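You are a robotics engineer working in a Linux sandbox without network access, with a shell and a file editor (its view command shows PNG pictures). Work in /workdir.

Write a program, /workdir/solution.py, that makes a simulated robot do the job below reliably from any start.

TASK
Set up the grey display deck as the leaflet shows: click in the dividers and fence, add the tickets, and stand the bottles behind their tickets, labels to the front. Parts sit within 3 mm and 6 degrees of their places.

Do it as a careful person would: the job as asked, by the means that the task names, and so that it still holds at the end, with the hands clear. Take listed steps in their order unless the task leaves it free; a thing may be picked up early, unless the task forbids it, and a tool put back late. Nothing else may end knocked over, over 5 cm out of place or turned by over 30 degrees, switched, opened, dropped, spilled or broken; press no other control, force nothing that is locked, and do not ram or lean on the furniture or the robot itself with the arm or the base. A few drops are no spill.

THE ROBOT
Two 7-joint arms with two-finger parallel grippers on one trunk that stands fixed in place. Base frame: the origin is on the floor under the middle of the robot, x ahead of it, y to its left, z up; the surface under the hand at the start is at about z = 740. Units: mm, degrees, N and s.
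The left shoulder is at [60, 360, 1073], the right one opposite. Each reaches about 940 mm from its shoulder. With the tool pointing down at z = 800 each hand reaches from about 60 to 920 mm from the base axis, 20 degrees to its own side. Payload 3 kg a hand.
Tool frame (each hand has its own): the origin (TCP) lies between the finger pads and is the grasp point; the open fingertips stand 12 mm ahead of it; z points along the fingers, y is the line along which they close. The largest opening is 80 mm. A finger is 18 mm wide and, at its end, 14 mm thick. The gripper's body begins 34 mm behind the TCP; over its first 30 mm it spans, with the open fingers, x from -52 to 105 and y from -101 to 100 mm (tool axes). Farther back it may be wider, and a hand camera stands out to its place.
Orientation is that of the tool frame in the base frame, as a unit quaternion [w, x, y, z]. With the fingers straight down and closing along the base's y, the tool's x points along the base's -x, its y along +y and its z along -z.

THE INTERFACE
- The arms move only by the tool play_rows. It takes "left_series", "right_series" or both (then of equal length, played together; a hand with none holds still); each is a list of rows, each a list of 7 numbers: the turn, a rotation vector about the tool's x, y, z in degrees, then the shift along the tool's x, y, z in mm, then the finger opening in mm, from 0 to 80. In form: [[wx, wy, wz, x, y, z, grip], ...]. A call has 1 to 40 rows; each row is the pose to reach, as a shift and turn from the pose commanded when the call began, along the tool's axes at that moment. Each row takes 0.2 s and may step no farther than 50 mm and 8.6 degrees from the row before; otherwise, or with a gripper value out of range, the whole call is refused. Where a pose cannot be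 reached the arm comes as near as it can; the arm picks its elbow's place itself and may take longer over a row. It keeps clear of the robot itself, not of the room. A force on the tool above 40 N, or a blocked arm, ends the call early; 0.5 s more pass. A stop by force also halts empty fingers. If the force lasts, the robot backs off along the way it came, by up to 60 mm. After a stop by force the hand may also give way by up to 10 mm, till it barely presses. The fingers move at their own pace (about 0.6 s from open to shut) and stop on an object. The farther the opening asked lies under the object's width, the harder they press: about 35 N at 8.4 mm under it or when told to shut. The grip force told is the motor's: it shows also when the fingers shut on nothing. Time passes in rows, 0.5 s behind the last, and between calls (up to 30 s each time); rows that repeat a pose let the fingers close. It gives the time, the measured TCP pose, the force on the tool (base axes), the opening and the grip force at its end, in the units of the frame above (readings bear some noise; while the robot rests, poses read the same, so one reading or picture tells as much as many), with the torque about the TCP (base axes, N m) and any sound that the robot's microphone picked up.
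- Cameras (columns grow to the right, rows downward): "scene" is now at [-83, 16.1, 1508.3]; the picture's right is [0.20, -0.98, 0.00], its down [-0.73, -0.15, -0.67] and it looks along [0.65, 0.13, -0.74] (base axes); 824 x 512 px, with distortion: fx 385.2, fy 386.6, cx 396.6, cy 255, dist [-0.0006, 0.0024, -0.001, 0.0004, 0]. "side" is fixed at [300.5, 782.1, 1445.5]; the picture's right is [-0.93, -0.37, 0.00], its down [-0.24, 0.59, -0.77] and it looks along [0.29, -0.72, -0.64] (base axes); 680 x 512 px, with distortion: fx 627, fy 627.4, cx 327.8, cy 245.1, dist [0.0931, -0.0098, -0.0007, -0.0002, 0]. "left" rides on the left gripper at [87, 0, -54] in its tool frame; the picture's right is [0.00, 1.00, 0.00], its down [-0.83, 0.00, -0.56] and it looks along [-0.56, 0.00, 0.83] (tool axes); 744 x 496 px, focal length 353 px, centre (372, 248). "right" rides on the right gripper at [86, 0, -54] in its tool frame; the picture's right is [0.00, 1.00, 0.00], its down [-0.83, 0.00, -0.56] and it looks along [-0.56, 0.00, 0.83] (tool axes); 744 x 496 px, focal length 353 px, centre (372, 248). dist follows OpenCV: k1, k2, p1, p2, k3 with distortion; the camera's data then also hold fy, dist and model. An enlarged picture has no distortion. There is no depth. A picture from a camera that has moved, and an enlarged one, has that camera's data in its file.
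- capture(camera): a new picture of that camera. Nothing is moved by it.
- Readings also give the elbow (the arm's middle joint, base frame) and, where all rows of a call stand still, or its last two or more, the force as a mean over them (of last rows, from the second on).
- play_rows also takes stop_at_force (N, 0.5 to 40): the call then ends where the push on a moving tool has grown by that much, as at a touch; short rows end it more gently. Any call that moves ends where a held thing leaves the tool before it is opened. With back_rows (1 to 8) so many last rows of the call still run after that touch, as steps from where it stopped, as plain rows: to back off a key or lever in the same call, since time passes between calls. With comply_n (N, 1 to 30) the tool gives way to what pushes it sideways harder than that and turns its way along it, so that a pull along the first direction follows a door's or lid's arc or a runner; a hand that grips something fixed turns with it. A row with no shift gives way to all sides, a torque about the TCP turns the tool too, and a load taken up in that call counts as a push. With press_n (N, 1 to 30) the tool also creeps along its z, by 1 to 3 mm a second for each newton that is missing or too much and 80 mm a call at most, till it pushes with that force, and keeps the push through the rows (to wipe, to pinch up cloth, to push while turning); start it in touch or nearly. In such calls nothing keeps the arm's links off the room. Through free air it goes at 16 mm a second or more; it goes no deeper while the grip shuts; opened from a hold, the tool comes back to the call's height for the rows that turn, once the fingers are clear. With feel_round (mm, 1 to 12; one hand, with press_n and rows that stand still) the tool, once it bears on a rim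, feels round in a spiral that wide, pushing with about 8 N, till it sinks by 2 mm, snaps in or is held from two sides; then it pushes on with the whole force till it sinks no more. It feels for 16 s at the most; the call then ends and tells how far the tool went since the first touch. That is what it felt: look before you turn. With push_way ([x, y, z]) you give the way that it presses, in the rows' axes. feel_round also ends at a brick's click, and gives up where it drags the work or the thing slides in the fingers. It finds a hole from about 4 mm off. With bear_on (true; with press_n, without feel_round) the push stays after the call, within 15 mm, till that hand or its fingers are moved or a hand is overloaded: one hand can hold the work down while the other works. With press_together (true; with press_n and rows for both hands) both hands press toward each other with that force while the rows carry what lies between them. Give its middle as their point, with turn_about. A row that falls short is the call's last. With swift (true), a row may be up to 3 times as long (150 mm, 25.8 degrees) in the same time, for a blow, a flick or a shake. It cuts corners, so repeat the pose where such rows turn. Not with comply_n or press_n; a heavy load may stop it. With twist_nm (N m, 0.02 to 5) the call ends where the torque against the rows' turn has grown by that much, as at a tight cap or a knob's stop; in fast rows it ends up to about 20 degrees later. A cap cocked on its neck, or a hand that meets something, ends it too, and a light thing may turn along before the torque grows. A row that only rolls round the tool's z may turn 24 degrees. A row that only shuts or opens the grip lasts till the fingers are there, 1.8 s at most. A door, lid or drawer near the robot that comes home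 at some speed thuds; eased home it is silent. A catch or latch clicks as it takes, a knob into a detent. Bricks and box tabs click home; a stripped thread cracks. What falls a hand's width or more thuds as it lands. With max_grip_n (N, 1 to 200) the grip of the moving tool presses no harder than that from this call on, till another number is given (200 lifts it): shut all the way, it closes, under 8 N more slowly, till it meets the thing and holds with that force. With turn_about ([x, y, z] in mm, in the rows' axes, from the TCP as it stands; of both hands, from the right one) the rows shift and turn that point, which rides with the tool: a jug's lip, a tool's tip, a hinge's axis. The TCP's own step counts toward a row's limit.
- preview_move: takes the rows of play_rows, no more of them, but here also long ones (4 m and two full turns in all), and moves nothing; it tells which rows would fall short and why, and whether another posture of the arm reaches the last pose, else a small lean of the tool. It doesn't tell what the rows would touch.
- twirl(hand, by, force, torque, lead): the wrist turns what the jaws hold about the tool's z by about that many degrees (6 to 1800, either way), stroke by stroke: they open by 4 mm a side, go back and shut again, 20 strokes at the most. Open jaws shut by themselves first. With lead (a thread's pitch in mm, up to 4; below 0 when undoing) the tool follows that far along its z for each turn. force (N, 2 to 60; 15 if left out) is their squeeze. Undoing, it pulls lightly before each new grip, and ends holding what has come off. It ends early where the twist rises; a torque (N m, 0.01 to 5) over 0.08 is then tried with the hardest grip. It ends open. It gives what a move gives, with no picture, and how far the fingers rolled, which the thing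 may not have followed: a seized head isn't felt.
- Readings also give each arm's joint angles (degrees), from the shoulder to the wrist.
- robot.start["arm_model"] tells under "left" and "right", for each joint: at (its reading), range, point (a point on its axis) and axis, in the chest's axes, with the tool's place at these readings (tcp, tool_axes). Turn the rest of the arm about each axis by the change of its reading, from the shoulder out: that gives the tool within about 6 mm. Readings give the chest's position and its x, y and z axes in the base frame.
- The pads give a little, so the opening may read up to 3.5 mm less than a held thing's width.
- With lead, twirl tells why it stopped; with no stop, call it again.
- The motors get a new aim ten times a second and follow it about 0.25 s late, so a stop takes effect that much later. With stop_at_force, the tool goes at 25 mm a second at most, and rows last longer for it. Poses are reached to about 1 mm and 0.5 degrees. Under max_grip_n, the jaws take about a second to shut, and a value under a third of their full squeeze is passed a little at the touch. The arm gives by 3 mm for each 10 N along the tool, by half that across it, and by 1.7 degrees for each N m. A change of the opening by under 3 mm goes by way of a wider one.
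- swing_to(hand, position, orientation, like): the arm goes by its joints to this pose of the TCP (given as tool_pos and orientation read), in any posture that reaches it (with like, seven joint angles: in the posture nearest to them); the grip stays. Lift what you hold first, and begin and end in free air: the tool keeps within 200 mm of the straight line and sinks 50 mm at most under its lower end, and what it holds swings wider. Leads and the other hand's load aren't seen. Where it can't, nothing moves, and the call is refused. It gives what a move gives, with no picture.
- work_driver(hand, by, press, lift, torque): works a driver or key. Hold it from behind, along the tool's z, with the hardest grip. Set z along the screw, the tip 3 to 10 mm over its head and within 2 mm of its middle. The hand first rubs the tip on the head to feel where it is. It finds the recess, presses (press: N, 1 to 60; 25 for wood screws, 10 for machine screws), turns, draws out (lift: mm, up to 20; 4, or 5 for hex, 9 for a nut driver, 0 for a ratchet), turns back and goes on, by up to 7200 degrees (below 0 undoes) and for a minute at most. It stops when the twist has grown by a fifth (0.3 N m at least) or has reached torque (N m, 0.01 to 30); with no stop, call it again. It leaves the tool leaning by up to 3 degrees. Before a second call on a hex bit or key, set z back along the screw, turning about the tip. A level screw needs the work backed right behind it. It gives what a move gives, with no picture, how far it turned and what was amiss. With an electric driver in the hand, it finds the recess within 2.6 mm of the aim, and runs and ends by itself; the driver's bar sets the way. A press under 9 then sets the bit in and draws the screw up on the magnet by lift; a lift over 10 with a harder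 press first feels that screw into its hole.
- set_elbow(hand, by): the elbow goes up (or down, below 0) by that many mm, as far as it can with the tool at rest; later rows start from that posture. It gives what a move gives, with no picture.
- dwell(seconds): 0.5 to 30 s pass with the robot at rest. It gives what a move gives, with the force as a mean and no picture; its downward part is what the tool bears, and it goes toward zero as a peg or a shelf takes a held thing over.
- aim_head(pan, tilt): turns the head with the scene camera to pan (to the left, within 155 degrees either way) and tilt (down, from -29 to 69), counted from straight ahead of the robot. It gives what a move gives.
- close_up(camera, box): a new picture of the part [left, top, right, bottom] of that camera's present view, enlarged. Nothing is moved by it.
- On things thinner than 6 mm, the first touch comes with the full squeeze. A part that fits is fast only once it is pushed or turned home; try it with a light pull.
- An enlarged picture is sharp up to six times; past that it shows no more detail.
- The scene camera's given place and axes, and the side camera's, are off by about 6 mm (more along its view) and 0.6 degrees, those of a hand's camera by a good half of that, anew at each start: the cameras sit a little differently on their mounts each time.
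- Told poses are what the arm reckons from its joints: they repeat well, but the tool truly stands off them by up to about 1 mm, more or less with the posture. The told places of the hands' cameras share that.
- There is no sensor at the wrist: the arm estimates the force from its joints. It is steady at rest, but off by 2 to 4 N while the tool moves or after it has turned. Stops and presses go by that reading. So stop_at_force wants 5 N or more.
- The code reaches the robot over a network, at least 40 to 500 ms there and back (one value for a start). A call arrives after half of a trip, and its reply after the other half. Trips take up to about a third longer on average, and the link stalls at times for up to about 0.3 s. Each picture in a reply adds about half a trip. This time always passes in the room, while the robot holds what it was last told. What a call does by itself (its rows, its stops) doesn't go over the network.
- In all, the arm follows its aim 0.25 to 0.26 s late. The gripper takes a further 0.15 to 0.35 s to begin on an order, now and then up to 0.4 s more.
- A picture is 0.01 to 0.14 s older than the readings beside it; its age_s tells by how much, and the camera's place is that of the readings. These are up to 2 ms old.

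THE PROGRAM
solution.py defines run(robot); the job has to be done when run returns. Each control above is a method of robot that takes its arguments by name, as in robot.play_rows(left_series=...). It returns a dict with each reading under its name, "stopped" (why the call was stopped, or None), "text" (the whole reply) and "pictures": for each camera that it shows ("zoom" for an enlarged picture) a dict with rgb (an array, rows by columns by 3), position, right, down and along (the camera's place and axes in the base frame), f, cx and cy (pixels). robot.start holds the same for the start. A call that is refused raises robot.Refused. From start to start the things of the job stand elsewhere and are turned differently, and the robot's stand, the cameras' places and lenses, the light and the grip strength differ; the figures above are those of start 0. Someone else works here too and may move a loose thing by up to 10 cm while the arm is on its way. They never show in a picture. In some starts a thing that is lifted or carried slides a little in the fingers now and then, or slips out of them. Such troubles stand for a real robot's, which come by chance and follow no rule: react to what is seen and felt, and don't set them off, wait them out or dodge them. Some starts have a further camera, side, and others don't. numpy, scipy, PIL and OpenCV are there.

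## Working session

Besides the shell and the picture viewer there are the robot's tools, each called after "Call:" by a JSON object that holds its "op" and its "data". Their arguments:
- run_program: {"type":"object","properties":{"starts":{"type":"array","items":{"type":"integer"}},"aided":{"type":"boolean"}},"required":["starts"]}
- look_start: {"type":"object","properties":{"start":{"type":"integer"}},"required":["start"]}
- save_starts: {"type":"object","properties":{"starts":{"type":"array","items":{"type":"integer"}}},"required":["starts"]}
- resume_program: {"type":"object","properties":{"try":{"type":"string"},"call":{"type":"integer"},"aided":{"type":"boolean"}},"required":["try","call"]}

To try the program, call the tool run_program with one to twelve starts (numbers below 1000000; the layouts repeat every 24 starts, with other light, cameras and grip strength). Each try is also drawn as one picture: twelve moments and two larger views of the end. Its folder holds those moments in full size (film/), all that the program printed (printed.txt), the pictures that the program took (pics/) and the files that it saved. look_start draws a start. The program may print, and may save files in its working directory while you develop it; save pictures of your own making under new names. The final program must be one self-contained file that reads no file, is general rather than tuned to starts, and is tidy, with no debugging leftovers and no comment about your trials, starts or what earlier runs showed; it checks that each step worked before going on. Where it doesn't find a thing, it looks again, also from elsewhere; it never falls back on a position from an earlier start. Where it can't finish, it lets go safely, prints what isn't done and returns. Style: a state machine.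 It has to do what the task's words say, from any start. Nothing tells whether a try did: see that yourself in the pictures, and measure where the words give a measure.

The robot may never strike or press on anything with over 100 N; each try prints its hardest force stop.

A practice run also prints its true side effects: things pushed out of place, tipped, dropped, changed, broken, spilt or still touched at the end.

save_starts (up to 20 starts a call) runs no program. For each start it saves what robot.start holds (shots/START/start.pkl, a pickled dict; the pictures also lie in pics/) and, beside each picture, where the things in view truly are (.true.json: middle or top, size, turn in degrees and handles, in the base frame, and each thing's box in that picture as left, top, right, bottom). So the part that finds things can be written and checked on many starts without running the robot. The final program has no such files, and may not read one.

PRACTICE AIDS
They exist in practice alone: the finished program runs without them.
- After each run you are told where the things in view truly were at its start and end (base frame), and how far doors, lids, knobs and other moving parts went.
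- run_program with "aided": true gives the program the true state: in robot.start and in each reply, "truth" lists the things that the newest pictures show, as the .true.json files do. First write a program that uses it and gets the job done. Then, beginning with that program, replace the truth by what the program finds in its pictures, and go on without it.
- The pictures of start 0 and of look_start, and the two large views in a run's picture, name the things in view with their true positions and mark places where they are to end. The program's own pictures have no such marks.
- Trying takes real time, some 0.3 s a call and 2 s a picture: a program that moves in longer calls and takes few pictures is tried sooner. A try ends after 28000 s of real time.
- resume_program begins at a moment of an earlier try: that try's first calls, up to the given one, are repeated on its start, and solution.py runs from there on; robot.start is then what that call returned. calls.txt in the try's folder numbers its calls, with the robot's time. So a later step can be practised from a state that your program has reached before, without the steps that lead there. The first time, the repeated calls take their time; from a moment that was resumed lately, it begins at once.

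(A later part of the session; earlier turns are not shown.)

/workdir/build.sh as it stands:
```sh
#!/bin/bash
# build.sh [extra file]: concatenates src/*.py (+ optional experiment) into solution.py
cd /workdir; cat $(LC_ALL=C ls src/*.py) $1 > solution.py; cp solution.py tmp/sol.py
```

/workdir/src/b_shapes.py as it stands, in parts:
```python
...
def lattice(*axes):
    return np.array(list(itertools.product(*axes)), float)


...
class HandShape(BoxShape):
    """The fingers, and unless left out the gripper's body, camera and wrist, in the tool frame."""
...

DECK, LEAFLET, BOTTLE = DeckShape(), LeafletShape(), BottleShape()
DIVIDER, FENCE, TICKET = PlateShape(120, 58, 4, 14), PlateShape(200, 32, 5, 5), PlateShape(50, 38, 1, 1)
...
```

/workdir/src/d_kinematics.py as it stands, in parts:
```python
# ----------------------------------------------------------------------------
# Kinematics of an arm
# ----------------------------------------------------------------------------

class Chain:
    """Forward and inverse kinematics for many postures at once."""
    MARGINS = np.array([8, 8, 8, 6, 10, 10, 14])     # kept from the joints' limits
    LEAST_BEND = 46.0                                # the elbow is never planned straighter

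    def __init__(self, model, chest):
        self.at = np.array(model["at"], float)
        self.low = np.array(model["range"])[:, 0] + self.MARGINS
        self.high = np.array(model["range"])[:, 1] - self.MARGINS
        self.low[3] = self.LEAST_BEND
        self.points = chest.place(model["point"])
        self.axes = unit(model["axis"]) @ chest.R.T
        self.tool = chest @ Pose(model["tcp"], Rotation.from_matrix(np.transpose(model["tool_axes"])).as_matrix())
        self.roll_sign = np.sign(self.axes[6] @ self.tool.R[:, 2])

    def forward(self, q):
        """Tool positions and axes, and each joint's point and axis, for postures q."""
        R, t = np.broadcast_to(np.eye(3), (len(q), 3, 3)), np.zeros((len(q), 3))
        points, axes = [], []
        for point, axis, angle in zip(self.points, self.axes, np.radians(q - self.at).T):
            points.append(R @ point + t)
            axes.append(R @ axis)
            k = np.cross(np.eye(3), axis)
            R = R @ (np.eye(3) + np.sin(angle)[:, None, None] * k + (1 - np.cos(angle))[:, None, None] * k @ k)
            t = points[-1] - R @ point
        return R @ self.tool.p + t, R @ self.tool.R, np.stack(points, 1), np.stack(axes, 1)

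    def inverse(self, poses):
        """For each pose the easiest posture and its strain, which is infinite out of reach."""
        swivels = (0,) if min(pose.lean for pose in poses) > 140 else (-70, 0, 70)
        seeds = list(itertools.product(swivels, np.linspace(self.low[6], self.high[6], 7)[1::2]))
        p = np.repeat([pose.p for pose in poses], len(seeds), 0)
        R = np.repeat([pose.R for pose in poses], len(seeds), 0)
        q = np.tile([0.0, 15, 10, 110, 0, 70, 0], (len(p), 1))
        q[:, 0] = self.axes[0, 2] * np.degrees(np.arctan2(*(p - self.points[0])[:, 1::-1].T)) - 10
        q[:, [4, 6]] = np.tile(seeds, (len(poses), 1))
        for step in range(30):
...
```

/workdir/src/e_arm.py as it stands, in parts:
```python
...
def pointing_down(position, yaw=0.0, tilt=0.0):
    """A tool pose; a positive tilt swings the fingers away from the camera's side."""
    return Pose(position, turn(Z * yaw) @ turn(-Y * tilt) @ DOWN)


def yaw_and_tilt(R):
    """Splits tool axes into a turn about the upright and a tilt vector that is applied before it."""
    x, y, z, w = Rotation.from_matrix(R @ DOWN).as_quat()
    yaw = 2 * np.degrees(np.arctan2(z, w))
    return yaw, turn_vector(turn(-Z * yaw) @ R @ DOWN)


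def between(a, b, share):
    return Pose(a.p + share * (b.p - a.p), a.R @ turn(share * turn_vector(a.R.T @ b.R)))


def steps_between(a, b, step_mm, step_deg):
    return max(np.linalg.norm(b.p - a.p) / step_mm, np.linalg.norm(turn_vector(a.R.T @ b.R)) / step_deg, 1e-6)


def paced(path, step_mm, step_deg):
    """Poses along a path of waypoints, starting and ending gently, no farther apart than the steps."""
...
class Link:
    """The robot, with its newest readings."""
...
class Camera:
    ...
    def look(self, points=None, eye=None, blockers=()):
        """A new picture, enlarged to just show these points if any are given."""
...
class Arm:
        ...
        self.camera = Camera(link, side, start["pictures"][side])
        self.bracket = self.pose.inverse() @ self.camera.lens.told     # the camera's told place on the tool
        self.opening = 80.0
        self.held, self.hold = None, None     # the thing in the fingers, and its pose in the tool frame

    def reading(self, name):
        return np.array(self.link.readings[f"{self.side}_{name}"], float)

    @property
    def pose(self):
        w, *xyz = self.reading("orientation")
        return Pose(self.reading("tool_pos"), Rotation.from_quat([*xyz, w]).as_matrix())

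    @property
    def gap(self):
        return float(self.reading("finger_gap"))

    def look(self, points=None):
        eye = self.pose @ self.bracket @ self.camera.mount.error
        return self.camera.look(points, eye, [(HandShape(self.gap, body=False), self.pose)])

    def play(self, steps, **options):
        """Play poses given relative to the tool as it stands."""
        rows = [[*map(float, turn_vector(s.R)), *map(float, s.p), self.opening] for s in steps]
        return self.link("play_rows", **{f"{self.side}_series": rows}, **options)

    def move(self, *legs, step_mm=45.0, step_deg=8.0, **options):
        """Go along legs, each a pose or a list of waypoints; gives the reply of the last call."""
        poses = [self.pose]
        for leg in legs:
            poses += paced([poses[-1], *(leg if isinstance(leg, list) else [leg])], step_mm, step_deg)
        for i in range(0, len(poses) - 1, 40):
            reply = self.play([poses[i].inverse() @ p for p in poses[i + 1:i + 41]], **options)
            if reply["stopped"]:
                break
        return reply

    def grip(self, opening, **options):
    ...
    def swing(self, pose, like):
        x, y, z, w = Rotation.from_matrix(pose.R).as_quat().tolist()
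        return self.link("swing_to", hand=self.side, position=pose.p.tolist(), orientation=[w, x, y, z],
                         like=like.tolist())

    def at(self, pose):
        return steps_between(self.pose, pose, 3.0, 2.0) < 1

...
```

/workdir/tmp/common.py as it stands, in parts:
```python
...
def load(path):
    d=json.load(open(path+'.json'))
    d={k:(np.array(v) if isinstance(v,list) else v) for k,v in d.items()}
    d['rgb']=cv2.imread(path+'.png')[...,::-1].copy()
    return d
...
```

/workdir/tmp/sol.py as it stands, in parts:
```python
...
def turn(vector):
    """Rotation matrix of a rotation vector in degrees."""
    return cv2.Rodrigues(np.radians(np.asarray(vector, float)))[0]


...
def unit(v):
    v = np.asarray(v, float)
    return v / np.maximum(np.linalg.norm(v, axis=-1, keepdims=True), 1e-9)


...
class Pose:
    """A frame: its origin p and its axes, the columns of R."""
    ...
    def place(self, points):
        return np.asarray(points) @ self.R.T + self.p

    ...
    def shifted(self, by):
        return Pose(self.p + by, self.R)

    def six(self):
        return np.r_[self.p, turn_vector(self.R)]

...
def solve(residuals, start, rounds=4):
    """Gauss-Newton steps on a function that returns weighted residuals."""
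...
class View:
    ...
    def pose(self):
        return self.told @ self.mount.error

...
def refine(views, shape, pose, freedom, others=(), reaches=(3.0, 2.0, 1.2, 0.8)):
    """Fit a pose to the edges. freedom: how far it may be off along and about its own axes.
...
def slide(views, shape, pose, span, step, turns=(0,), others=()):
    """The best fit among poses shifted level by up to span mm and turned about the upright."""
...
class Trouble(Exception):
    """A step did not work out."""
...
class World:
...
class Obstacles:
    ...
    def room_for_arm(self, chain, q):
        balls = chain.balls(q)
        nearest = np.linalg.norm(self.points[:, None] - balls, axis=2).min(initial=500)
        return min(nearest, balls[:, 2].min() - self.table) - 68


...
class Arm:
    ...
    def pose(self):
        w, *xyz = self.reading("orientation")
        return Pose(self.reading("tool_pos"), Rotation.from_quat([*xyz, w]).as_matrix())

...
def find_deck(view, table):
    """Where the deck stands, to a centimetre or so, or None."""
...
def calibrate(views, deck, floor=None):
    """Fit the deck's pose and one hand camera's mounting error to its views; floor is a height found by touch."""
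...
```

View /workdir/tmp/m1.png

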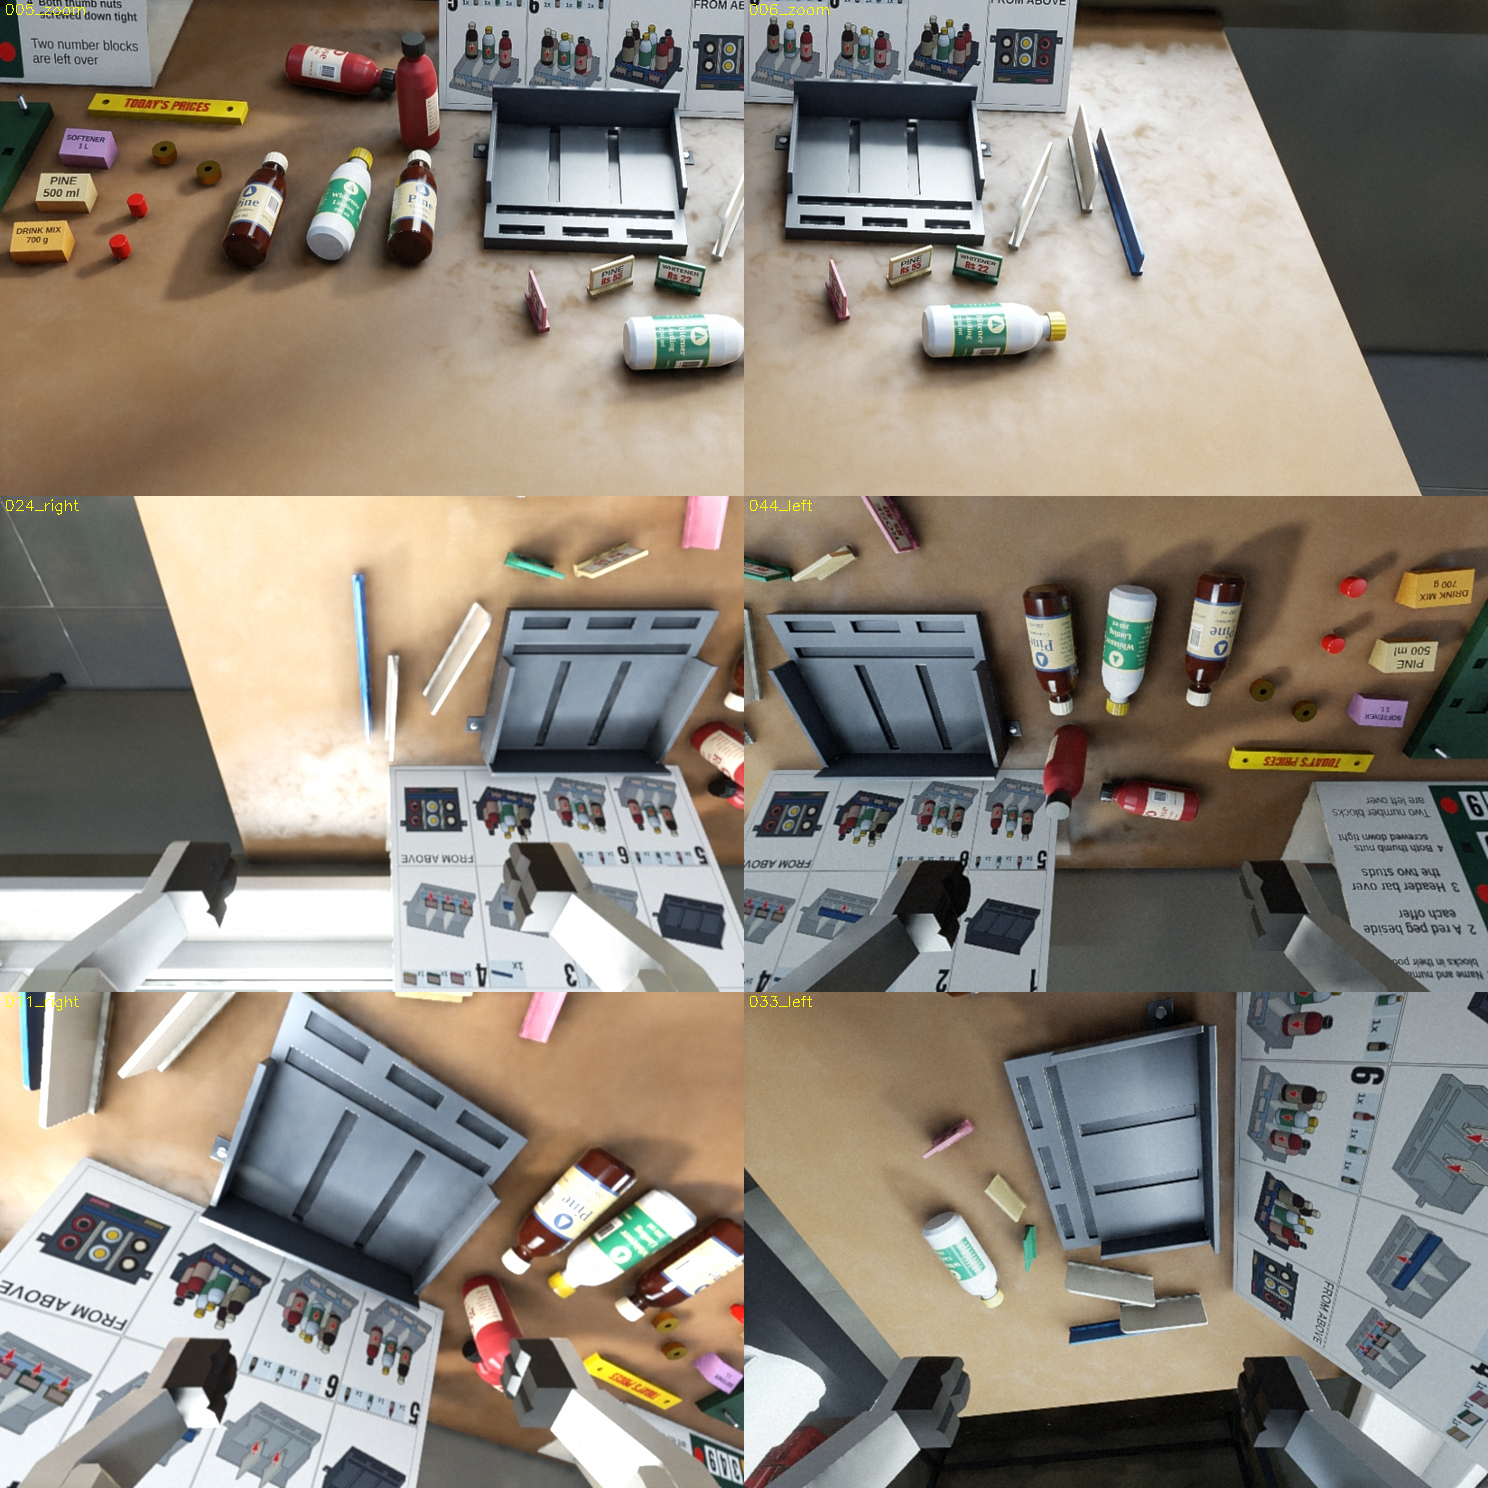

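```bash
cd /workdir && python3 - <<'E'
import re
p='src/d_kinematics.py'
open(p,'w').write('''# ----------------------------------------------------------------------------
# Kinematics of an arm
# ----------------------------------------------------------------------------

class Chain:
    """Forward and inverse kinematics for many postures at once."""
    MARGINS = np.array([8, 8, 8, 12, 10, 8, 12])     # kept from the joints' limits
    EASE = np.array([10, 10, 10, 20, 10, 10, 10])    # a joint feels strained this near to them

    def __init__(self, model, chest):
        self.at = np.array(model["at"], float)
        self.low = np.array(model["range"])[:, 0] + self.MARGINS
        self.high = np.array(model["range"])[:, 1] - self.MARGINS
        self.low[3] = max(self.low[3], 38.0)         # the elbow is never planned straighter
        self.points = chest.place(model["point"])
        self.axes = unit(model["axis"]) @ chest.R.T
        self.tool = chest @ Pose(model["tcp"], Rotation.from_matrix(np.transpose(model["tool_axes"])).as_matrix())

    def forward(self, q):
        """Tool positions and axes, and each joint's point and axis, for postures q."""
        R, t = np.broadcast_to(np.eye(3), (len(q), 3, 3)), np.zeros((len(q), 3))
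        points, axes = [], []
        for point, axis, angle in zip(self.points, self.axes, np.radians(q - self.at).T):
            points.append(R @ point + t)
            axes.append(R @ axis)
            k = np.cross(np.eye(3), axis)
            R = R @ (np.eye(3) + np.sin(angle)[:, None, None] * k + (1 - np.cos(angle))[:, None, None] * (k @ k))
            t = points[-1] - R @ point
        return R @ self.tool.p + t, R @ self.tool.R, np.stack(points, 1), np.stack(axes, 1)

    def inward(self, point):
        """The level direction from a point to the shoulder."""
        return unit((self.points[0] - point) * (1, 1, 0))

    def inverse(self, poses, like=None):
        """For each pose the easiest posture, or the one near like, and its strain: infinite out of reach."""
        p, R = np.array([pose.p for pose in poses]), np.array([pose.R for pose in poses])
        if like is not None:
            return self.converge(p, R, np.broadcast_to(like, (len(p), 7)))
        swivels = (0,) if min(pose.lean for pose in poses) > 140 else (-70, 0, 70)
        seeds = lattice(swivels, np.linspace(self.low[6], self.high[6], 7)[1::2])
        p, R = np.repeat(p, len(seeds), 0), np.repeat(R, len(seeds), 0)
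        q = np.tile([0.0, 15, 10, 110, 0, 70, 0], (len(p), 1))
        q[:, 0] = self.axes[0, 2] * np.degrees(np.arctan2(*(p - self.points[0])[:, 1::-1].T)) - 10
        q[:, [4, 6]] = np.tile(seeds, (len(poses), 1))
        q, strain = self.converge(p, R, q)
        best = strain.reshape(len(poses), -1).argmin(1) + len(seeds) * np.arange(len(poses))
        return q[best], strain[best]

    def converge(self, p, R, q):
        for step in range(24):
            tcp, axes_now, points, axes = self.forward(q)
            spin = Rotation.from_matrix(R @ axes_now.transpose(0, 2, 1)).as_rotvec()
            error = np.hstack([(p - tcp) / 300, spin])
            J = np.concatenate([np.cross(axes, tcp[:, None] - points) / 300, axes], 2).transpose(0, 2, 1)
            settle = np.zeros_like(q)
            settle[:, 2] = np.radians(10 - q[:, 2]) * (0.3 if step < 17 else 0)
            wanted = error[..., None] - J @ settle[..., None]
            change = J.transpose(0, 2, 1) @ np.linalg.solve(J @ J.transpose(0, 2, 1) + 0.003 * np.eye(6), wanted)
            change = np.degrees(change[..., 0] + settle)
            change /= np.maximum(np.abs(change).max(1, keepdims=True) / 25, 1)
            q = np.clip(q + change, self.low - 1, self.high + 1)
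        room = np.minimum(q - self.low, self.high - q)
        strain = 2 * np.exp(-room / self.EASE).sum(1) + (q[:, 4] / 60) ** 2 + ((q[:, 2] - 10) / 40) ** 2
        strain[(np.abs(error).max(1) > 0.004) | (room.min(1) < 0)] = np.inf
        return q, strain

    def balls(self, q):
        """Centres of balls that cover the forearm and wrist in one posture."""
        points = self.forward(np.array([q], float))[2][0]
        return np.vstack([np.linspace(points[3], points[4], 6), (points[4] + points[6]) / 2])


''')
E
python3 - <<'E'
import pickle,numpy as np
np.set_printoptions(suppress=True,precision=1,linewidth=150)
s=pickle.load(open('/workdir/shots/0/start.pkl','rb'))
for side in ('left','right'):
    m=s['arm_model'][side]
    for k in m: print(side,k,np.array(m[k]).tolist())
print(s.keys()); print(s['text'][:1500])
E
```

```text
left at [6.64, -23.45, 7.67, 148.93, 3.76, 54.4, 11.54]
left range [[-164.0, 164.0], [-99.0, 99.0], [-164.0, 164.0], [6.0, 174.0], [-164.0, 164.0], [-33.0, 179.0], [-209.0, 119.0]]
left point [[60.0, 360.0, 0.0], [60.0, 360.0, 0.0], [-64.9, 374.6, 289.9], [8.3, 354.9, 322.4], [360.1, 277.9, 165.8], [360.1, 277.9, 165.8], [446.4, 260.3, 58.8]]
left axis [[0.0, 0.0, -1.0], [0.1157, 0.9933, 0.0], [0.3953, -0.046, -0.9174], [0.2362, 0.9702, 0.0531], [-0.7967, 0.1621, 0.5823], [0.1993, 0.9799, -0.0002], [0.0003, 0.0001, 1.0]]
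left slides [False, False, False, False, False, False, False]
left tcp [446.3, 260.3, -41.2]
left tool_axes [[-1.0, -0.0008, 0.0003], [-0.0008, 1.0, -0.0001], [-0.0003, -0.0001, -1.0]]
right at [5.11, -1.27, 3.96, 129.99, 0.05, 51.3, 9.0]
right range [[-164.0, 164.0], [-99.0, 99.0], [-164.0, 164.0], [6.0, 174.0], [-164.0, 164.0], [-33.0, 179.0], [-209.0, 119.0]]
right point [[60.0, -360.0, 0.0], [60.0, -360.0, 0.0], [53.0, -360.6, 315.9], [134.5, -347.6, 317.7], [481.3, -292.5, 141.9], [481.3, -292.5, 141.9], [568.2, -278.8, 34.8]]
right axis [[0.0, 0.0, 1.0], [-0.0892, 0.996, 0.0], [-0.0221, -0.002, 0.9998], [-0.1577, 0.9875, -0.0015], [0.7705, 0.1221, -0.6256], [-0.1572, 0.9876, -0.0008], [-0.0003, -0.0009, -1.0]]
right slides [False, False, False, False, False, False, False]
right tcp [568.1, -278.8, -65.2]
right tool_axes [[-1.0, -0.0008, 0.0003], [-0.0008, 1.0, -0.0009], [-0.0003, -0.0009, -1.0]]
dict_keys(['stopped', 'text', 'time_s', 'left_tool_pos', 'left_orientation', 'left_force', 'left_moment', 'left_finger_gap', 'left_grip_force', 'left_joint angles', 'left_elbow', 'right_tool_pos', 'right_orientation', 'right_force', 'right_moment', 'right_finger_gap', 'right_grip_force', 'right_joint angles', 'right_elbow', 'chest position', 'chest axes', 'head pan, tilt', 'pictures', 'arm_model'])
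time_s: 0.0
left_tool_pos: [446.2, 260.5, 1031.7]
left_orientation: [0.0, -0.001, 1.0, 0.0]
left_force: [0.0, 0.0, 0.0]
left_moment: [0.0, 0.0, 0.0]
left_finger_gap: 80.0
left_grip_force: 0.1
left_joint angles: [6.6, -23.5, 7.7, 148.9, 3.8, 54.4, 11.5]
left_elbow: [8.1, 355.0, 1394.9]
right_tool_pos: [568.1, -278.7, 1007.7]
right_orientation: [0.0, -0.001, 1.0, -0.001]
right_force: [0.0, 0.0, 0.0]
right_moment: [0.0, 0.0, 0.0]
right_finger_gap: 80.0
right_grip_force: 0.1
right_joint angles: [5.1, -1.3, 4.0, 130.0, 0.1, 51.3, 9.0]
right_elbow: [134.9, -348.0, 1391.0]
chest position: [0.0, 0.0, 1073.0]
chest axes: [[1.0, 0.0004, 0.0], [-0.0004, 1.0, 0.0], [0.0, 0.0, 1.0]]
head pan, tilt: [11.3, 48.1]
```

```bash
cd /workdir && sed -i 's/self.low\[3\] = max(self.low\[3\], 38.0) /self.low[3] = max(self.low[3], 47.0) /; s/\[10, 10, 10, 20, 10, 10, 10\]/[10, 10, 10, 15, 10, 10, 10]/' src/d_kinematics.py && python3 - <<'E'
p='/workdir/src/e_arm.py'
s=open(p).read()
a=s.index('def yaw_and_tilt'); b=s.index('def between')
s=s[:a]+s[b:]
a=s.index('    def at(self, pose):')
s=s[:a]+'''    def at(self, pose, mm=3.0, degrees=2.0):
        return steps_between(self.pose, pose, mm, degrees) < 1

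    def room(self, obstacles, pose, posture):
        """How far hand, load and forearm stay from everything in this pose."""
        bodies = [(hand(max(self.gap, self.opening)), pose)]
        bodies += [(self.held.shape, pose @ self.hold)] if self.held else []
        return min([obstacles.room(*body) for body in bodies] + [obstacles.room_for_arm(self.chain, posture)])

    def ladder(self, obstacles, pose, posture, levels):
        """Clear poses and postures over a pose, one for each level, drawn in where reach runs out."""
        pulls, inward = np.arange(0, 240, 12), self.chain.inward(pose.p)
        least = min(self.room(obstacles, pose, posture) - 1.5, 10)
        rungs = [(pose, posture)] * int((levels <= pose.p[2]).sum())
        poses = [Pose((*pose.p[:2], level), pose.R).shifted(pull * inward)
                 for level in levels[len(rungs):] for pull in pulls]
        if poses:
            postures, strains = self.chain.inverse(poses, posture)
            costs = strains.reshape(-1, len(pulls)) + pulls / 12
            for row, cost in enumerate(costs):
                i = row * len(pulls) + cost.argmin()
                if not np.isfinite(cost.min()) or self.room(obstacles, poses[i], postures[i]) < least:
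                    break
                rungs.append((poses[i], postures[i]))
        return rungs

    def route(self, goal, posture):
        """Legs that lead up, across by the joints and down to the goal, as low as clears everything."""
        start, obstacles = self.pose, self.world.obstacles(without=self.held)
        here = self.chain.inverse([start], self.joints)
        here = here[0][0] if np.isfinite(here[1][0]) else self.joints
        levels = min(start.p[2], goal.p[2]) + np.arange(0, 480, 20)
        up, down = self.ladder(obstacles, start, here, levels), self.ladder(obstacles, goal, posture, levels)
        for i in range(len(levels)):
            rise, fall = up[:i + 1], down[:i + 1]
            (a, qa), (b, qb) = rise[-1], fall[-1]
            shares = np.linspace(0, 1, 3 + int(max(np.abs(qb - qa).max() / 5, np.linalg.norm(b.p - a.p) / 20)))
            postures = qa + shares[:, None] * (qb - qa)
            way = [Pose(p, R) for p, R in zip(*self.chain.forward(postures)[:2])]
            way = [between(pose @ way[0].inverse() @ a, pose @ way[-1].inverse() @ b, s)
                   for pose, s in zip(way, shares)]
            if all(self.room(obstacles, pose, q) > 20 for pose, q in zip(way, postures)):
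                return [pose for pose, _ in rise], way, [pose for pose, _ in fall[::-1]]
        raise Trouble(f"there is no clear way for the {self.side} hand")

    def travel(self, goal):
        """Go to the goal through free air."""
        (posture,), (strain,) = self.chain.inverse([goal])
        if not np.isfinite(strain):
            raise Trouble(f"the {self.side} hand cannot reach there")
        for _ in range(3):
            rise, way, fall = self.route(goal, posture)
            reply = self.move(rise, way, fall, step_mm=38.0 if self.held else 48.0)
            if not reply["stopped"] and not self.at(goal, 12, 4):
                print("SHORT", self.side, reply["text"][:300], goal.six(), self.pose.six(), posture, self.joints)
                reply = self.swing(way[-1], self.chain.inverse([way[-1]], posture)[0][0])
                reply = reply if reply["stopped"] else self.move(fall)
            if reply["stopped"]:
                raise Trouble(f"the {self.side} arm was stopped: {reply['stopped']}")
            if self.at(goal, 12, 4):
                if not self.at(goal, 2.0, 0.7):
                    self.move(goal)
                return
        raise Trouble(f"the {self.side} hand did not get there")

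    def park(self):
        """Out to its own side, where it hides nothing from the head."""
        goal = pointing_down((370, 540 * self.sign, self.world.table + 370), -20 * self.sign)
        if not self.at(goal, 10, 5):
            self.travel(goal)

    def easiest(self, options, room=22):
        """Of (cost, pose) options, the reachable and clear one that costs and strains least."""
        postures, strains = self.chain.inverse([pose for _, pose in options])
        obstacles, costs = self.world.obstacles(without=self.held), strains + [cost for cost, _ in options]
        for i in np.argsort(costs)[:np.isfinite(costs).sum()]:
            if self.room(obstacles, options[i][1], postures[i]) > room:
                return options[i][1]
        return None

    def vantage(self, target, distance, yaws, above_axis=13.0):
        """An easy pose from which the camera has the target a little above the middle of its picture."""
        sight, options = self.bracket.R @ turn(X * above_axis) @ Z, []
        for (rank, yaw), tilt, pull in itertools.product(enumerate(yaws), (0, 10, -10, 20, -20, 30), (0, 40, 80)):
            R = pointing_down(target, yaw, tilt).R
            place = target + pull * self.chain.inward(target) - R @ (distance * sight + self.bracket.p)
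            options.append((0.3 * rank + abs(tilt) / 15 + pull / 30, Pose(place, R)))
        return self.easiest(options)


'''
s=s.replace('''    @property
    def gap(self):''','''    @property
    def joints(self):
        return self.reading("joint angles")

    @property
    def gap(self):''')
s=s.replace("[(HandShape(self.gap, body=False), self.pose)]","[(hand(self.gap, body=False), self.pose)]")
s=s.replace('''        for leg in legs:
            poses += paced([poses[-1], *(leg if isinstance(leg, list) else [leg])], step_mm, step_deg)
        for i in range(0, len(poses) - 1, 40):
            reply = self.play([poses[i].inverse() @ p for p in poses[i + 1:i + 41]], **options)
            if reply["stopped"]:
                break
''','''        for leg in legs:
            poses += paced([poses[-1], *(leg if isinstance(leg, list) else [leg])], step_mm, step_deg)
        for i in range(0, len(poses) - 1, 40):
            rows = poses[i + 1:i + 41]
            reply = self.play([poses[i].inverse() @ pose for pose in rows], **options)
            if reply["stopped"] or not self.at(rows[-1], 12, 4):
                break
''')
open(p,'w').write(s)
p='/workdir/src/b_shapes.py'
s=open(p).read()
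s=s.replace('''DECK, LEAFLET, BOTTLE =''','''def hand(opening, body=True, made={}):
    key = round(opening), body
    if key not in made:
        made[key] = HandShape(*key)
    return made[key]


DECK, LEAFLET, BOTTLE =''')
open(p,'w').write(s)
E
cat > tmp/exp2.py <<'E'
def run(robot):
    np.set_printoptions(suppress=True,precision=2,linewidth=150)
    link=Link(robot); world=World(740.); L,R=Arm(link,world,'left'),Arm(link,world,'right')
    L.park(); R.park()
    head=Camera(link,'scene',robot.start['pictures']['scene'])
    deck=find_deck(head.look(),740)
    views=[head.look(deck.place(lattice((-230,300),ys,(-18,40)))) for ys in ((-110,480),(-420,130))]
    p=slide(views,DECK,deck,16,2,range(-6,7))[0]
    deck,q=refine(views,DECK,p,(5,5,0,0,0,2)); print(deck.six(),q)
    world.deck=deck; world.leaflet=deck@Pose((231,0,-18))
    for arm in (R,L):
        views=[]
        for yaw,d,at in ((-30,400,(60,270,0)),(-40,400,(30,0,0)),(30,330,(70,0,0)),(100,380,(70,0,0)),(170,330,(70,0,0)),(80,400,(60,240,0))):
            pose=arm.vantage(deck.place(np.multiply(at,(1,arm.sign,1))),d,[-arm.sign*yaw])
            arm.travel(pose)
            views.append(arm.look())
        d=calibrate(views,deck,758); print(arm.side,d.six(),arm.camera.mount.error.six())
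        arm.park()
E
./build.sh tmp/exp2.py; python3 -c "import sys; sys.path.insert(0,'tmp'); import sol"
```

```text
(no output)
```

Call:
{"op": "run_program", "data": {"starts": [38,27,29,33,41,43,46,49]}}

```text
start 38: the program ran to its end; ended at 65 s after 32 calls; force stops 0; side effects: none; picture: runs/009_start38/film.png
truly, at the start (base frame, mm): pine price ticket middle [591.0, 60.0, 759.0], turned 35.0 degrees; small pine disinfectant bottle middle [726.0, 231.0, 762.0], turned -88.0 degrees; small pine disinfectant bottle middle [739.0, 422.0, 763.0], turned -84.0 degrees; whitener price ticket middle [630.0, 111.0, 759.0], turned -164.0 degrees; small fabric whitener bottle middle [639.0, 331.0, 762.0], turned -92.0 degrees; small fabric whitener bottle middle [611.0, -175.0, 762.0], turned -171.0 degrees; rose price ticket middle [636.0, 152.0, 759.0], turned -172.0 degrees; small rose floor cleaner bottle middle [885.0, 386.0, 763.0], turned 172.0 degrees; small rose floor cleaner bottle middle [851.0, 249.0, 811.0], turned 41.0 degrees; lane divider middle [805.0, -114.0, 769.0], turned -85.0 degrees; lane divider middle [805.0, -183.0, 769.0], turned -106.0 degrees; front fence middle [853.0, -264.0, 756.0], turned -22.0 degrees
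truly, at the end (base frame, mm): pine price ticket middle [591.0, 60.0, 759.0], turned 35.0 degrees; small pine disinfectant bottle middle [726.0, 231.0, 762.0], turned -88.0 degrees; small pine disinfectant bottle middle [739.0, 422.0, 763.0], turned -84.0 degrees; whitener price ticket middle [630.0, 111.0, 759.0], turned -164.0 degrees; small fabric whitener bottle middle [639.0, 331.0, 762.0], turned -92.0 degrees; small fabric whitener bottle middle [611.0, -175.0, 762.0], turned -171.0 degrees; rose price ticket middle [636.0, 152.0, 759.0], turned -172.0 degrees; small rose floor cleaner bottle middle [885.0, 386.0, 763.0], turned 172.0 degrees; small rose floor cleaner bottle middle [851.0, 249.0, 811.0], turned 41.0 degrees; lane divider middle [805.0, -114.0, 769.0], turned -85.0 degrees; lane divider middle [805.0, -183.0, 769.0], turned -106.0 degrees; front fence middle [853.0, -264.0, 756.0], turned -22.0 degrees
[670.05  49.78 758.     0.     0.    -0.09] 0.6587473002159827
right [687.74  49.27 757.99   0.     0.    -0.56] [-1.14  0.71 -6.95  0.19 -0.46  0.33]
left [688.08  49.11 758.     0.     0.     0.  ] [ 2.73 -2.36  1.3   0.03  0.06 -0.35]

start 27: the program ran to its end; ended at 72 s after 31 calls; force stops 0; side effects: none; picture: runs/009_start27/film.png
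truly, at the start (base frame, mm): pine price ticket middle [559.0, 139.0, 759.0], turned -152.0 degrees; small pine disinfectant bottle middle [627.0, 322.0, 762.0], turned -92.0 degrees; small pine disinfectant bottle middle [608.0, 525.0, 763.0], turned -83.0 degrees; whitener price ticket middle [582.0, 55.0, 759.0], turned -80.0 degrees; small fabric whitener bottle middle [648.0, 416.0, 762.0], turned -86.0 degrees; small fabric whitener bottle middle [601.0, -64.0, 762.0], turned -179.0 degrees; rose price ticket middle [598.0, 207.0, 759.0], turned -93.0 degrees; small rose floor cleaner bottle middle [874.0, 481.0, 763.0], turned -173.0 degrees; small rose floor cleaner bottle middle [779.0, 392.0, 811.0], turned 165.0 degrees; lane divider middle [718.0, -14.0, 769.0], turned -95.0 degrees; lane divider middle [726.0, -66.0, 769.0], turned -101.0 degrees; front fence middle [843.0, -148.0, 756.0], turned 24.0 degrees; offer peg middle [610.0, 658.0, 752.0], turned 90.0 degrees; thumb nut middle [730.0, 593.0, 747.0], turned 90.0 degrees; offer peg middle [670.0, 658.0, 752.0], turned 90.0 degrees
truly, at the end (base frame, mm): pine price ticket middle [559.0, 139.0, 759.0], turned -152.0 degrees; small pine disinfectant bottle middle [627.0, 322.0, 762.0], turned -92.0 degrees; small pine disinfectant bottle middle [608.0, 525.0, 763.0], turned -83.0 degrees; whitener price ticket middle [582.0, 55.0, 759.0], turned -80.0 degrees; small fabric whitener bottle middle [648.0, 416.0, 762.0], turned -86.0 degrees; small fabric whitener bottle middle [601.0, -64.0, 762.0], turned -179.0 degrees; rose price ticket middle [598.0, 207.0, 759.0], turned -93.0 degrees; small rose floor cleaner bottle middle [874.0, 481.0, 763.0], turned -173.0 degrees; small rose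 floor cleaner bottle middle [779.0, 392.0, 811.0], turned 165.0 degrees; lane divider middle [718.0, -14.0, 769.0], turned -95.0 degrees; lane divider middle [726.0, -66.0, 769.0], turned -101.0 degrees; front fence middle [843.0, -148.0, 756.0], turned 24.0 degrees; offer peg middle [610.0, 658.0, 752.0], turned 90.0 degrees
[632.35 157.83 758.     0.     0.     0.27] 0.9924406047516199
right [638.24 149.06 757.98   0.     0.     0.27] [ 3.94 -0.19 -6.71 -0.02 -0.15  0.17]
left [638.32 151.07 757.99   0.     0.     0.08] [ 4.84  2.28 -3.9  -0.13 -0.11  0.07]

start 29: the program ran to its end; ended at 61 s after 32 calls; force stops 0; side effects: none; picture: runs/009_start29/film.png
truly, at the start (base frame, mm): pine price ticket middle [572.0, 95.0, 759.0], turned -37.0 degrees; small pine disinfectant bottle middle [634.0, 285.0, 762.0], turned -92.0 degrees; small pine disinfectant bottle middle [696.0, 470.0, 763.0], turned -81.0 degrees; whitener price ticket middle [656.0, -86.0, 759.0], turned -77.0 degrees; small fabric whitener bottle middle [676.0, 363.0, 762.0], turned -91.0 degrees; small fabric whitener bottle middle [557.0, -141.0, 762.0], turned 158.0 degrees; rose price ticket middle [570.0, 176.0, 759.0], turned 20.0 degrees; small rose floor cleaner bottle middle [897.0, 426.0, 763.0], turned -159.0 degrees; small rose floor cleaner bottle middle [802.0, 293.0, 811.0], turned 41.0 degrees; lane divider middle [768.0, -68.0, 769.0], turned -79.0 degrees; lane divider middle [752.0, -118.0, 769.0], turned -88.0 degrees; front fence middle [828.0, -199.0, 756.0], turned -7.0 degrees; thumb nut middle [730.0, 543.0, 747.0], turned 90.0 degrees; offer peg middle [610.0, 608.0, 752.0], turned 90.0 degrees; offer peg middle [670.0, 608.0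, 752.0], turned 90.0 degrees; shelf display leaflet middle [963.0, 110.0, 873.0], turned -92.0 degrees
truly, at the end (base frame, mm): pine price ticket middle [572.0, 95.0, 759.0], turned -37.0 degrees; small pine disinfectant bottle middle [634.0, 285.0, 762.0], turned -92.0 degrees; small pine disinfectant bottle middle [696.0, 470.0, 763.0], turned -81.0 degrees; whitener price ticket middle [656.0, -86.0, 759.0], turned -77.0 degrees; small fabric whitener bottle middle [676.0, 363.0, 762.0], turned -91.0 degrees; small fabric whitener bottle middle [557.0, -141.0, 762.0], turned 158.0 degrees; rose price ticket middle [570.0, 176.0, 759.0], turned 20.0 degrees; small rose floor cleaner bottle middle [897.0, 426.0, 763.0], turned -159.0 degrees; small rose floor cleaner bottle middle [802.0, 293.0, 811.0], turned 41.0 degrees; lane divider middle [768.0, -68.0, 769.0], turned -79.0 degrees; lane divider middle [752.0, -118.0, 769.0], turned -88.0 degrees; front fence middle [828.0, -199.0, 756.0], turned -7.0 degrees; offer peg middle [610.0, 608.0, 752.0], turned 90.0 degrees
[625.81 108.32 758.     0.     0.     0.67] 0.7096424702058505
right [637.97  99.91 757.99   0.     0.     0.1 ] [ 0.39  1.35 -1.32  0.38 -0.58 -0.18]
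left [637.78  99.61 758.     0.     0.     0.25] [-2.87 -0.59 -4.65 -0.25  0.44 -0.51]

start 33: the program ran to its end; ended at 67 s after 31 calls; force stops 0; side effects: none; picture: runs/009_start33/film.png
truly, at the start (base frame, mm): pine price ticket middle [546.0, 42.0, 759.0], turned -98.0 degrees; small pine disinfectant bottle middle [625.0, 236.0, 762.0], turned -94.0 degrees; small pine disinfectant bottle middle [586.0, 417.0, 763.0], turned -88.0 degrees; whitener price ticket middle [560.0, -19.0, 759.0], turned 149.0 degrees; small fabric whitener bottle middle [636.0, 325.0, 762.0], turned -84.0 degrees; small fabric whitener bottle middle [490.0, -144.0, 762.0], turned 151.0 degrees; rose price ticket middle [563.0, 137.0, 759.0], turned 136.0 degrees; small rose floor cleaner bottle middle [832.0, 358.0, 763.0], turned 178.0 degrees; small rose floor cleaner bottle middle [755.0, 235.0, 811.0], turned 40.0 degrees; lane divider middle [677.0, -113.0, 769.0], turned -90.0 degrees; lane divider middle [690.0, -171.0, 769.0], turned -109.0 degrees; front fence middle [610.0, -253.0, 756.0], turned -2.0 degrees; thumb nut middle [680.0, 493.0, 747.0], turned 90.0 degrees; shelf display leaflet middle [918.0, 25.0, 873.0], turned -92.0 degrees
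truly, at the end (base frame, mm): pine price ticket middle [546.0, 42.0, 759.0], turned -98.0 degrees; small pine disinfectant bottle middle [625.0, 236.0, 762.0], turned -94.0 degrees; small pine disinfectant bottle middle [586.0, 417.0, 763.0], turned -88.0 degrees; whitener price ticket middle [560.0, -19.0, 759.0], turned 149.0 degrees; small fabric whitener bottle middle [636.0, 325.0, 762.0], turned -84.0 degrees; small fabric whitener bottle middle [490.0, -144.0, 762.0], turned 151.0 degrees; rose price ticket middle [563.0, 137.0, 759.0], turned 136.0 degrees; small rose floor cleaner bottle middle [832.0, 358.0, 763.0], turned 178.0 degrees; small rose floor cleaner bottle middle [755.0, 235.0, 811.0], turned 40.0 degrees; lane divider middle [677.0, -113.0, 769.0], turned -90.0 degrees; lane divider middle [690.0, -171.0, 769.0], turned -109.0 degrees; front fence middle [610.0, -253.0, 756.0], turned -2.0 degrees; offer peg middle [560.0, 558.0, 752.0], turned 90.0 degrees; drink mix name block middle [560.0, 645.0, 756.0], turned -85.0 degrees; offer peg middle [620.0, 558.0, 752.0], turned 90.0 degrees
[594.47  44.75 758.     0.     0.     0.13] 0.980561555075594
right [587.74  49.85 757.99   0.     0.    -0.02] [ 2.84  0.37 -7.1  -0.06  0.11 -0.06]
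left [586.32  48.83 758.     0.     0.     0.03] [-3.    0.57 -0.78 -0.03 -0.14  0.1 ]

start 41: the program ran to its end; ended at 73 s after 32 calls; force stops 0; side effects: none; picture: runs/009_start41/film.png
truly, at the start (base frame, mm): pine price ticket middle [529.0, 88.0, 759.0], turned -103.0 degrees; small pine disinfectant bottle middle [587.0, 281.0, 762.0], turned -91.0 degrees; small pine disinfectant bottle middle [525.0, 448.0, 763.0], turned -92.0 degrees; whitener price ticket middle [481.0, 142.0, 759.0], turned -59.0 degrees; small fabric whitener bottle middle [625.0, 364.0, 762.0], turned -91.0 degrees; small fabric whitener bottle middle [457.0, -29.0, 762.0], turned -178.0 degrees; rose price ticket middle [530.0, 182.0, 759.0], turned -112.0 degrees; small rose floor cleaner bottle middle [768.0, 426.0, 763.0], turned 175.0 degrees; small rose floor cleaner bottle middle [730.0, 282.0, 811.0], turned -68.0 degrees; lane divider middle [634.0, -39.0, 769.0], turned -89.0 degrees; lane divider middle [594.0, -156.0, 769.0], turned -90.0 degrees; front fence middle [784.0, -169.0, 756.0], turned -3.0 degrees; thumb nut middle [680.0, 543.0, 747.0], turned 90.0 degrees; offer peg middle [560.0, 608.0, 752.0], turned 90.0 degrees; offer peg middle [620.0, 608.0, 752.0], turned 90.0 degrees; shelf display leaflet middle [892.0, 106.0, 873.0], turned -88.0 degrees
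truly, at the end (base frame, mm): pine price ticket middle [529.0, 88.0, 759.0], turned -103.0 degrees; small pine disinfectant bottle middle [587.0, 281.0, 762.0], turned -91.0 degrees; small pine disinfectant bottle middle [525.0, 448.0, 763.0], turned -92.0 degrees; whitener price ticket middle [481.0, 142.0, 759.0], turned -59.0 degrees; small fabric whitener bottle middle [625.0, 364.0, 762.0], turned -91.0 degrees; small fabric whitener bottle middle [457.0, -29.0, 762.0], turned -178.0 degrees; rose price ticket middle [530.0, 182.0, 759.0], turned -112.0 degrees; small rose floor cleaner bottle middle [768.0, 426.0, 763.0], turned 175.0 degrees; small rose floor cleaner bottle middle [730.0, 282.0, 811.0], turned -68.0 degrees; lane divider middle [634.0, -39.0, 769.0], turned -89.0 degrees; lane divider middle [594.0, -156.0, 769.0], turned -90.0 degrees; front fence middle [784.0, -169.0, 756.0], turned -3.0 degrees; offer peg middle [560.0, 608.0, 752.0], turned 90.0 degrees; drink mix name block middle [560.0, 695.0, 756.0], turned -85.0 degrees; offer peg middle [620.0, 608.0, 752.0], turned 90.0 degrees
[584.59  97.22 758.     0.     0.    -0.14] 0.9827213822894169
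right [587.21 100.33 758.     0.     0.     0.08] [-2.06  1.67 -1.34 -0.03  0.21 -0.14]
left [588.26  99.56 758.     0.     0.     0.09] [ 0.97 -3.1   0.39 -0.03  0.15  0.04]

start 43: the program ran to its end; ended at 68 s after 32 calls; force stops 0; side effects: none; picture: runs/009_start43/film.png
truly, at the start (base frame, mm): pine price ticket middle [523.0, 128.0, 759.0], turned -46.0 degrees; small pine disinfectant bottle middle [631.0, 342.0, 762.0], turned -89.0 degrees; small pine disinfectant bottle middle [644.0, 516.0, 763.0], turned -83.0 degrees; whitener price ticket middle [512.0, 45.0, 759.0], turned -123.0 degrees; small fabric whitener bottle middle [556.0, 415.0, 762.0], turned -91.0 degrees; small fabric whitener bottle middle [518.0, -95.0, 762.0], turned 177.0 degrees; rose price ticket middle [515.0, 311.0, 759.0], turned 59.0 degrees; small rose floor cleaner bottle middle [788.0, 465.0, 763.0], turned -180.0 degrees; small rose floor cleaner bottle middle [755.0, 335.0, 811.0], turned 40.0 degrees; lane divider middle [664.0, -38.0, 769.0], turned -90.0 degrees; lane divider middle [758.0, -98.0, 769.0], turned -102.0 degrees; front fence middle [701.0, -172.0, 756.0], turned -10.0 degrees
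truly, at the end (base frame, mm): pine price ticket middle [523.0, 128.0, 759.0], turned -46.0 degrees; small pine disinfectant bottle middle [631.0, 342.0, 762.0], turned -89.0 degrees; small pine disinfectant bottle middle [644.0, 516.0, 763.0], turned -83.0 degrees; whitener price ticket middle [512.0, 45.0, 759.0], turned -123.0 degrees; small fabric whitener bottle middle [556.0, 415.0, 762.0], turned -91.0 degrees; small fabric whitener bottle middle [518.0, -95.0, 762.0], turned 177.0 degrees; rose price ticket middle [515.0, 311.0, 759.0], turned 59.0 degrees; small rose floor cleaner bottle middle [788.0, 465.0, 763.0], turned -180.0 degrees; small rose floor cleaner bottle middle [755.0, 335.0, 811.0], turned 40.0 degrees; lane divider middle [664.0, -38.0, 769.0], turned -90.0 degrees; lane divider middle [758.0, -98.0, 769.0], turned -102.0 degrees; front fence middle [701.0, -172.0, 756.0], turned -10.0 degrees; offer peg middle [560.0, 658.0, 752.0], turned 90.0 degrees
[596.93 162.43 758.     0.     0.     0.18] 0.8272138228941684
right [588.34 149.66 757.99   0.     0.     0.06] [-3.2   0.27 -2.85 -0.09  0.04  0.32]
left [588.82 149.61 758.     0.     0.     0.35] [ 2.77  1.03  0.07 -0.29 -0.05 -0.35]

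start 46: the program ran to its end; ended at 61 s after 32 calls; force stops 0; side effects: none; picture: runs/009_start46/film.png
truly, at the start (base frame, mm): pine price ticket middle [516.0, 57.0, 759.0], turned -81.0 degrees; small pine disinfectant bottle middle [573.0, 177.0, 762.0], turned -81.0 degrees; small pine disinfectant bottle middle [613.0, 363.0, 763.0], turned -73.0 degrees; whitener price ticket middle [550.0, -129.0, 759.0], turned -107.0 degrees; small fabric whitener bottle middle [626.0, 263.0, 762.0], turned -91.0 degrees; small fabric whitener bottle middle [474.0, -150.0, 762.0], turned 179.0 degrees; rose price ticket middle [551.0, 82.0, 759.0], turned -91.0 degrees; small rose floor cleaner bottle middle [783.0, 311.0, 763.0], turned 177.0 degrees; small rose floor cleaner bottle middle [755.0, 185.0, 811.0], turned 40.0 degrees; lane divider middle [641.0, -166.0, 769.0], turned -108.0 degrees; lane divider middle [675.0, -223.0, 769.0], turned -93.0 degrees; front fence middle [792.0, -308.0, 756.0], turned -33.0 degrees; thumb nut middle [680.0, 443.0, 747.0], turned 90.0 degrees; offer peg middle [560.0, 508.0, 752.0], turned 90.0 degrees; offer peg middle [620.0, 508.0, 752.0], turned 90.0 degrees
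truly, at the end (base frame, mm): pine price ticket middle [516.0, 57.0, 759.0], turned -81.0 degrees; small pine disinfectant bottle middle [573.0, 177.0, 762.0], turned -81.0 degrees; small pine disinfectant bottle middle [613.0, 363.0, 763.0], turned -73.0 degrees; whitener price ticket middle [550.0, -129.0, 759.0], turned -107.0 degrees; small fabric whitener bottle middle [626.0, 263.0, 762.0], turned -91.0 degrees; small fabric whitener bottle middle [474.0, -150.0, 762.0], turned 179.0 degrees; rose price ticket middle [551.0, 82.0, 759.0], turned -91.0 degrees; small rose floor cleaner bottle middle [783.0, 311.0, 763.0], turned 177.0 degrees; small rose floor cleaner bottle middle [755.0, 185.0, 811.0], turned 40.0 degrees; lane divider middle [641.0, -166.0, 769.0], turned -108.0 degrees; lane divider middle [675.0, -223.0, 769.0], turned -93.0 degrees; front fence middle [792.0, -308.0, 756.0], turned -33.0 degrees; offer peg middle [560.0, 508.0, 752.0], turned 90.0 degrees; drink mix name block middle [560.0, 595.0, 756.0], turned -85.0 degrees; offer peg middle [620.0, 508.0, 752.0], turned 90.0 degrees; pine name block middle [632.0, 595.0, 756.0], turned -88.0 degrees
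[586.25   8.71 758.     0.     0.    -0.25] 0.7408207343412527
right [589.29   0.56 758.     0.     0.    -0.01] [-4.24 -0.9   2.3  -0.04 -0.01 -0.07]
left [589.45   0.53 758.     0.     0.    -0.14] [-2.96  3.17 -0.85  0.06 -0.02  0.02]

start 49: the program ran to its end; ended at 62 s after 31 calls; force stops 0; side effects: none; picture: runs/009_start49/film.png
truly, at the start (base frame, mm): pine price ticket middle [540.0, -15.0, 759.0], turned 112.0 degrees; small pine disinfectant bottle middle [597.0, 176.0, 762.0], turned -84.0 degrees; small pine disinfectant bottle middle [627.0, 366.0, 763.0], turned -87.0 degrees; whitener price ticket middle [483.0, -56.0, 759.0], turned -76.0 degrees; small fabric whitener bottle middle [580.0, 266.0, 762.0], turned -91.0 degrees; small fabric whitener bottle middle [470.0, -180.0, 762.0], turned -178.0 degrees; rose price ticket middle [547.0, 72.0, 759.0], turned -86.0 degrees; small rose floor cleaner bottle middle [787.0, 315.0, 763.0], turned -169.0 degrees; small rose floor cleaner bottle middle [748.0, 186.0, 811.0], turned 40.0 degrees; lane divider middle [734.0, -182.0, 769.0], turned -95.0 degrees; lane divider middle [594.0, -196.0, 769.0], turned -61.0 degrees; front fence middle [721.0, -307.0, 756.0], turned -1.0 degrees; thumb nut middle [680.0, 443.0, 747.0], turned 90.0 degrees
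truly, at the end (base frame, mm): pine price ticket middle [540.0, -15.0, 759.0], turned 112.0 degrees; small pine disinfectant bottle middle [597.0, 176.0, 762.0], turned -84.0 degrees; small pine disinfectant bottle middle [627.0, 366.0, 763.0], turned -87.0 degrees; whitener price ticket middle [483.0, -56.0, 759.0], turned -76.0 degrees; small fabric whitener bottle middle [580.0, 266.0, 762.0], turned -91.0 degrees; small fabric whitener bottle middle [470.0, -180.0, 762.0], turned -178.0 degrees; rose price ticket middle [547.0, 72.0, 759.0], turned -86.0 degrees; small rose floor cleaner bottle middle [787.0, 315.0, 763.0], turned -169.0 degrees; small rose floor cleaner bottle middle [748.0, 186.0, 811.0], turned 40.0 degrees; lane divider middle [734.0, -182.0, 769.0], turned -95.0 degrees; lane divider middle [594.0, -196.0, 769.0], turned -61.0 degrees; front fence middle [721.0, -307.0, 756.0], turned -1.0 degrees; offer peg middle [560.0, 508.0, 752.0], turned 90.0 degrees; drink mix name block middle [560.0, 595.0, 756.0], turned -85.0 degrees; offer peg middle [620.0, 508.0, 752.0], turned 90.0 degrees; pine name block middle [632.0, 595.0, 756.0], turned -88.0 degrees
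[568.11  -0.5  758.     0.     0.    -0.55] 0.6771058315334774
right [588.78   0.55 758.     0.     0.    -0.08] [-3.15  1.55 -1.81 -0.37 -0.29 -0.09]
left [587.11   1.04 758.     0.     0.    -0.03] [-1.01 -3.67 -0.25 -0.36 -0.01 -0.16]
```

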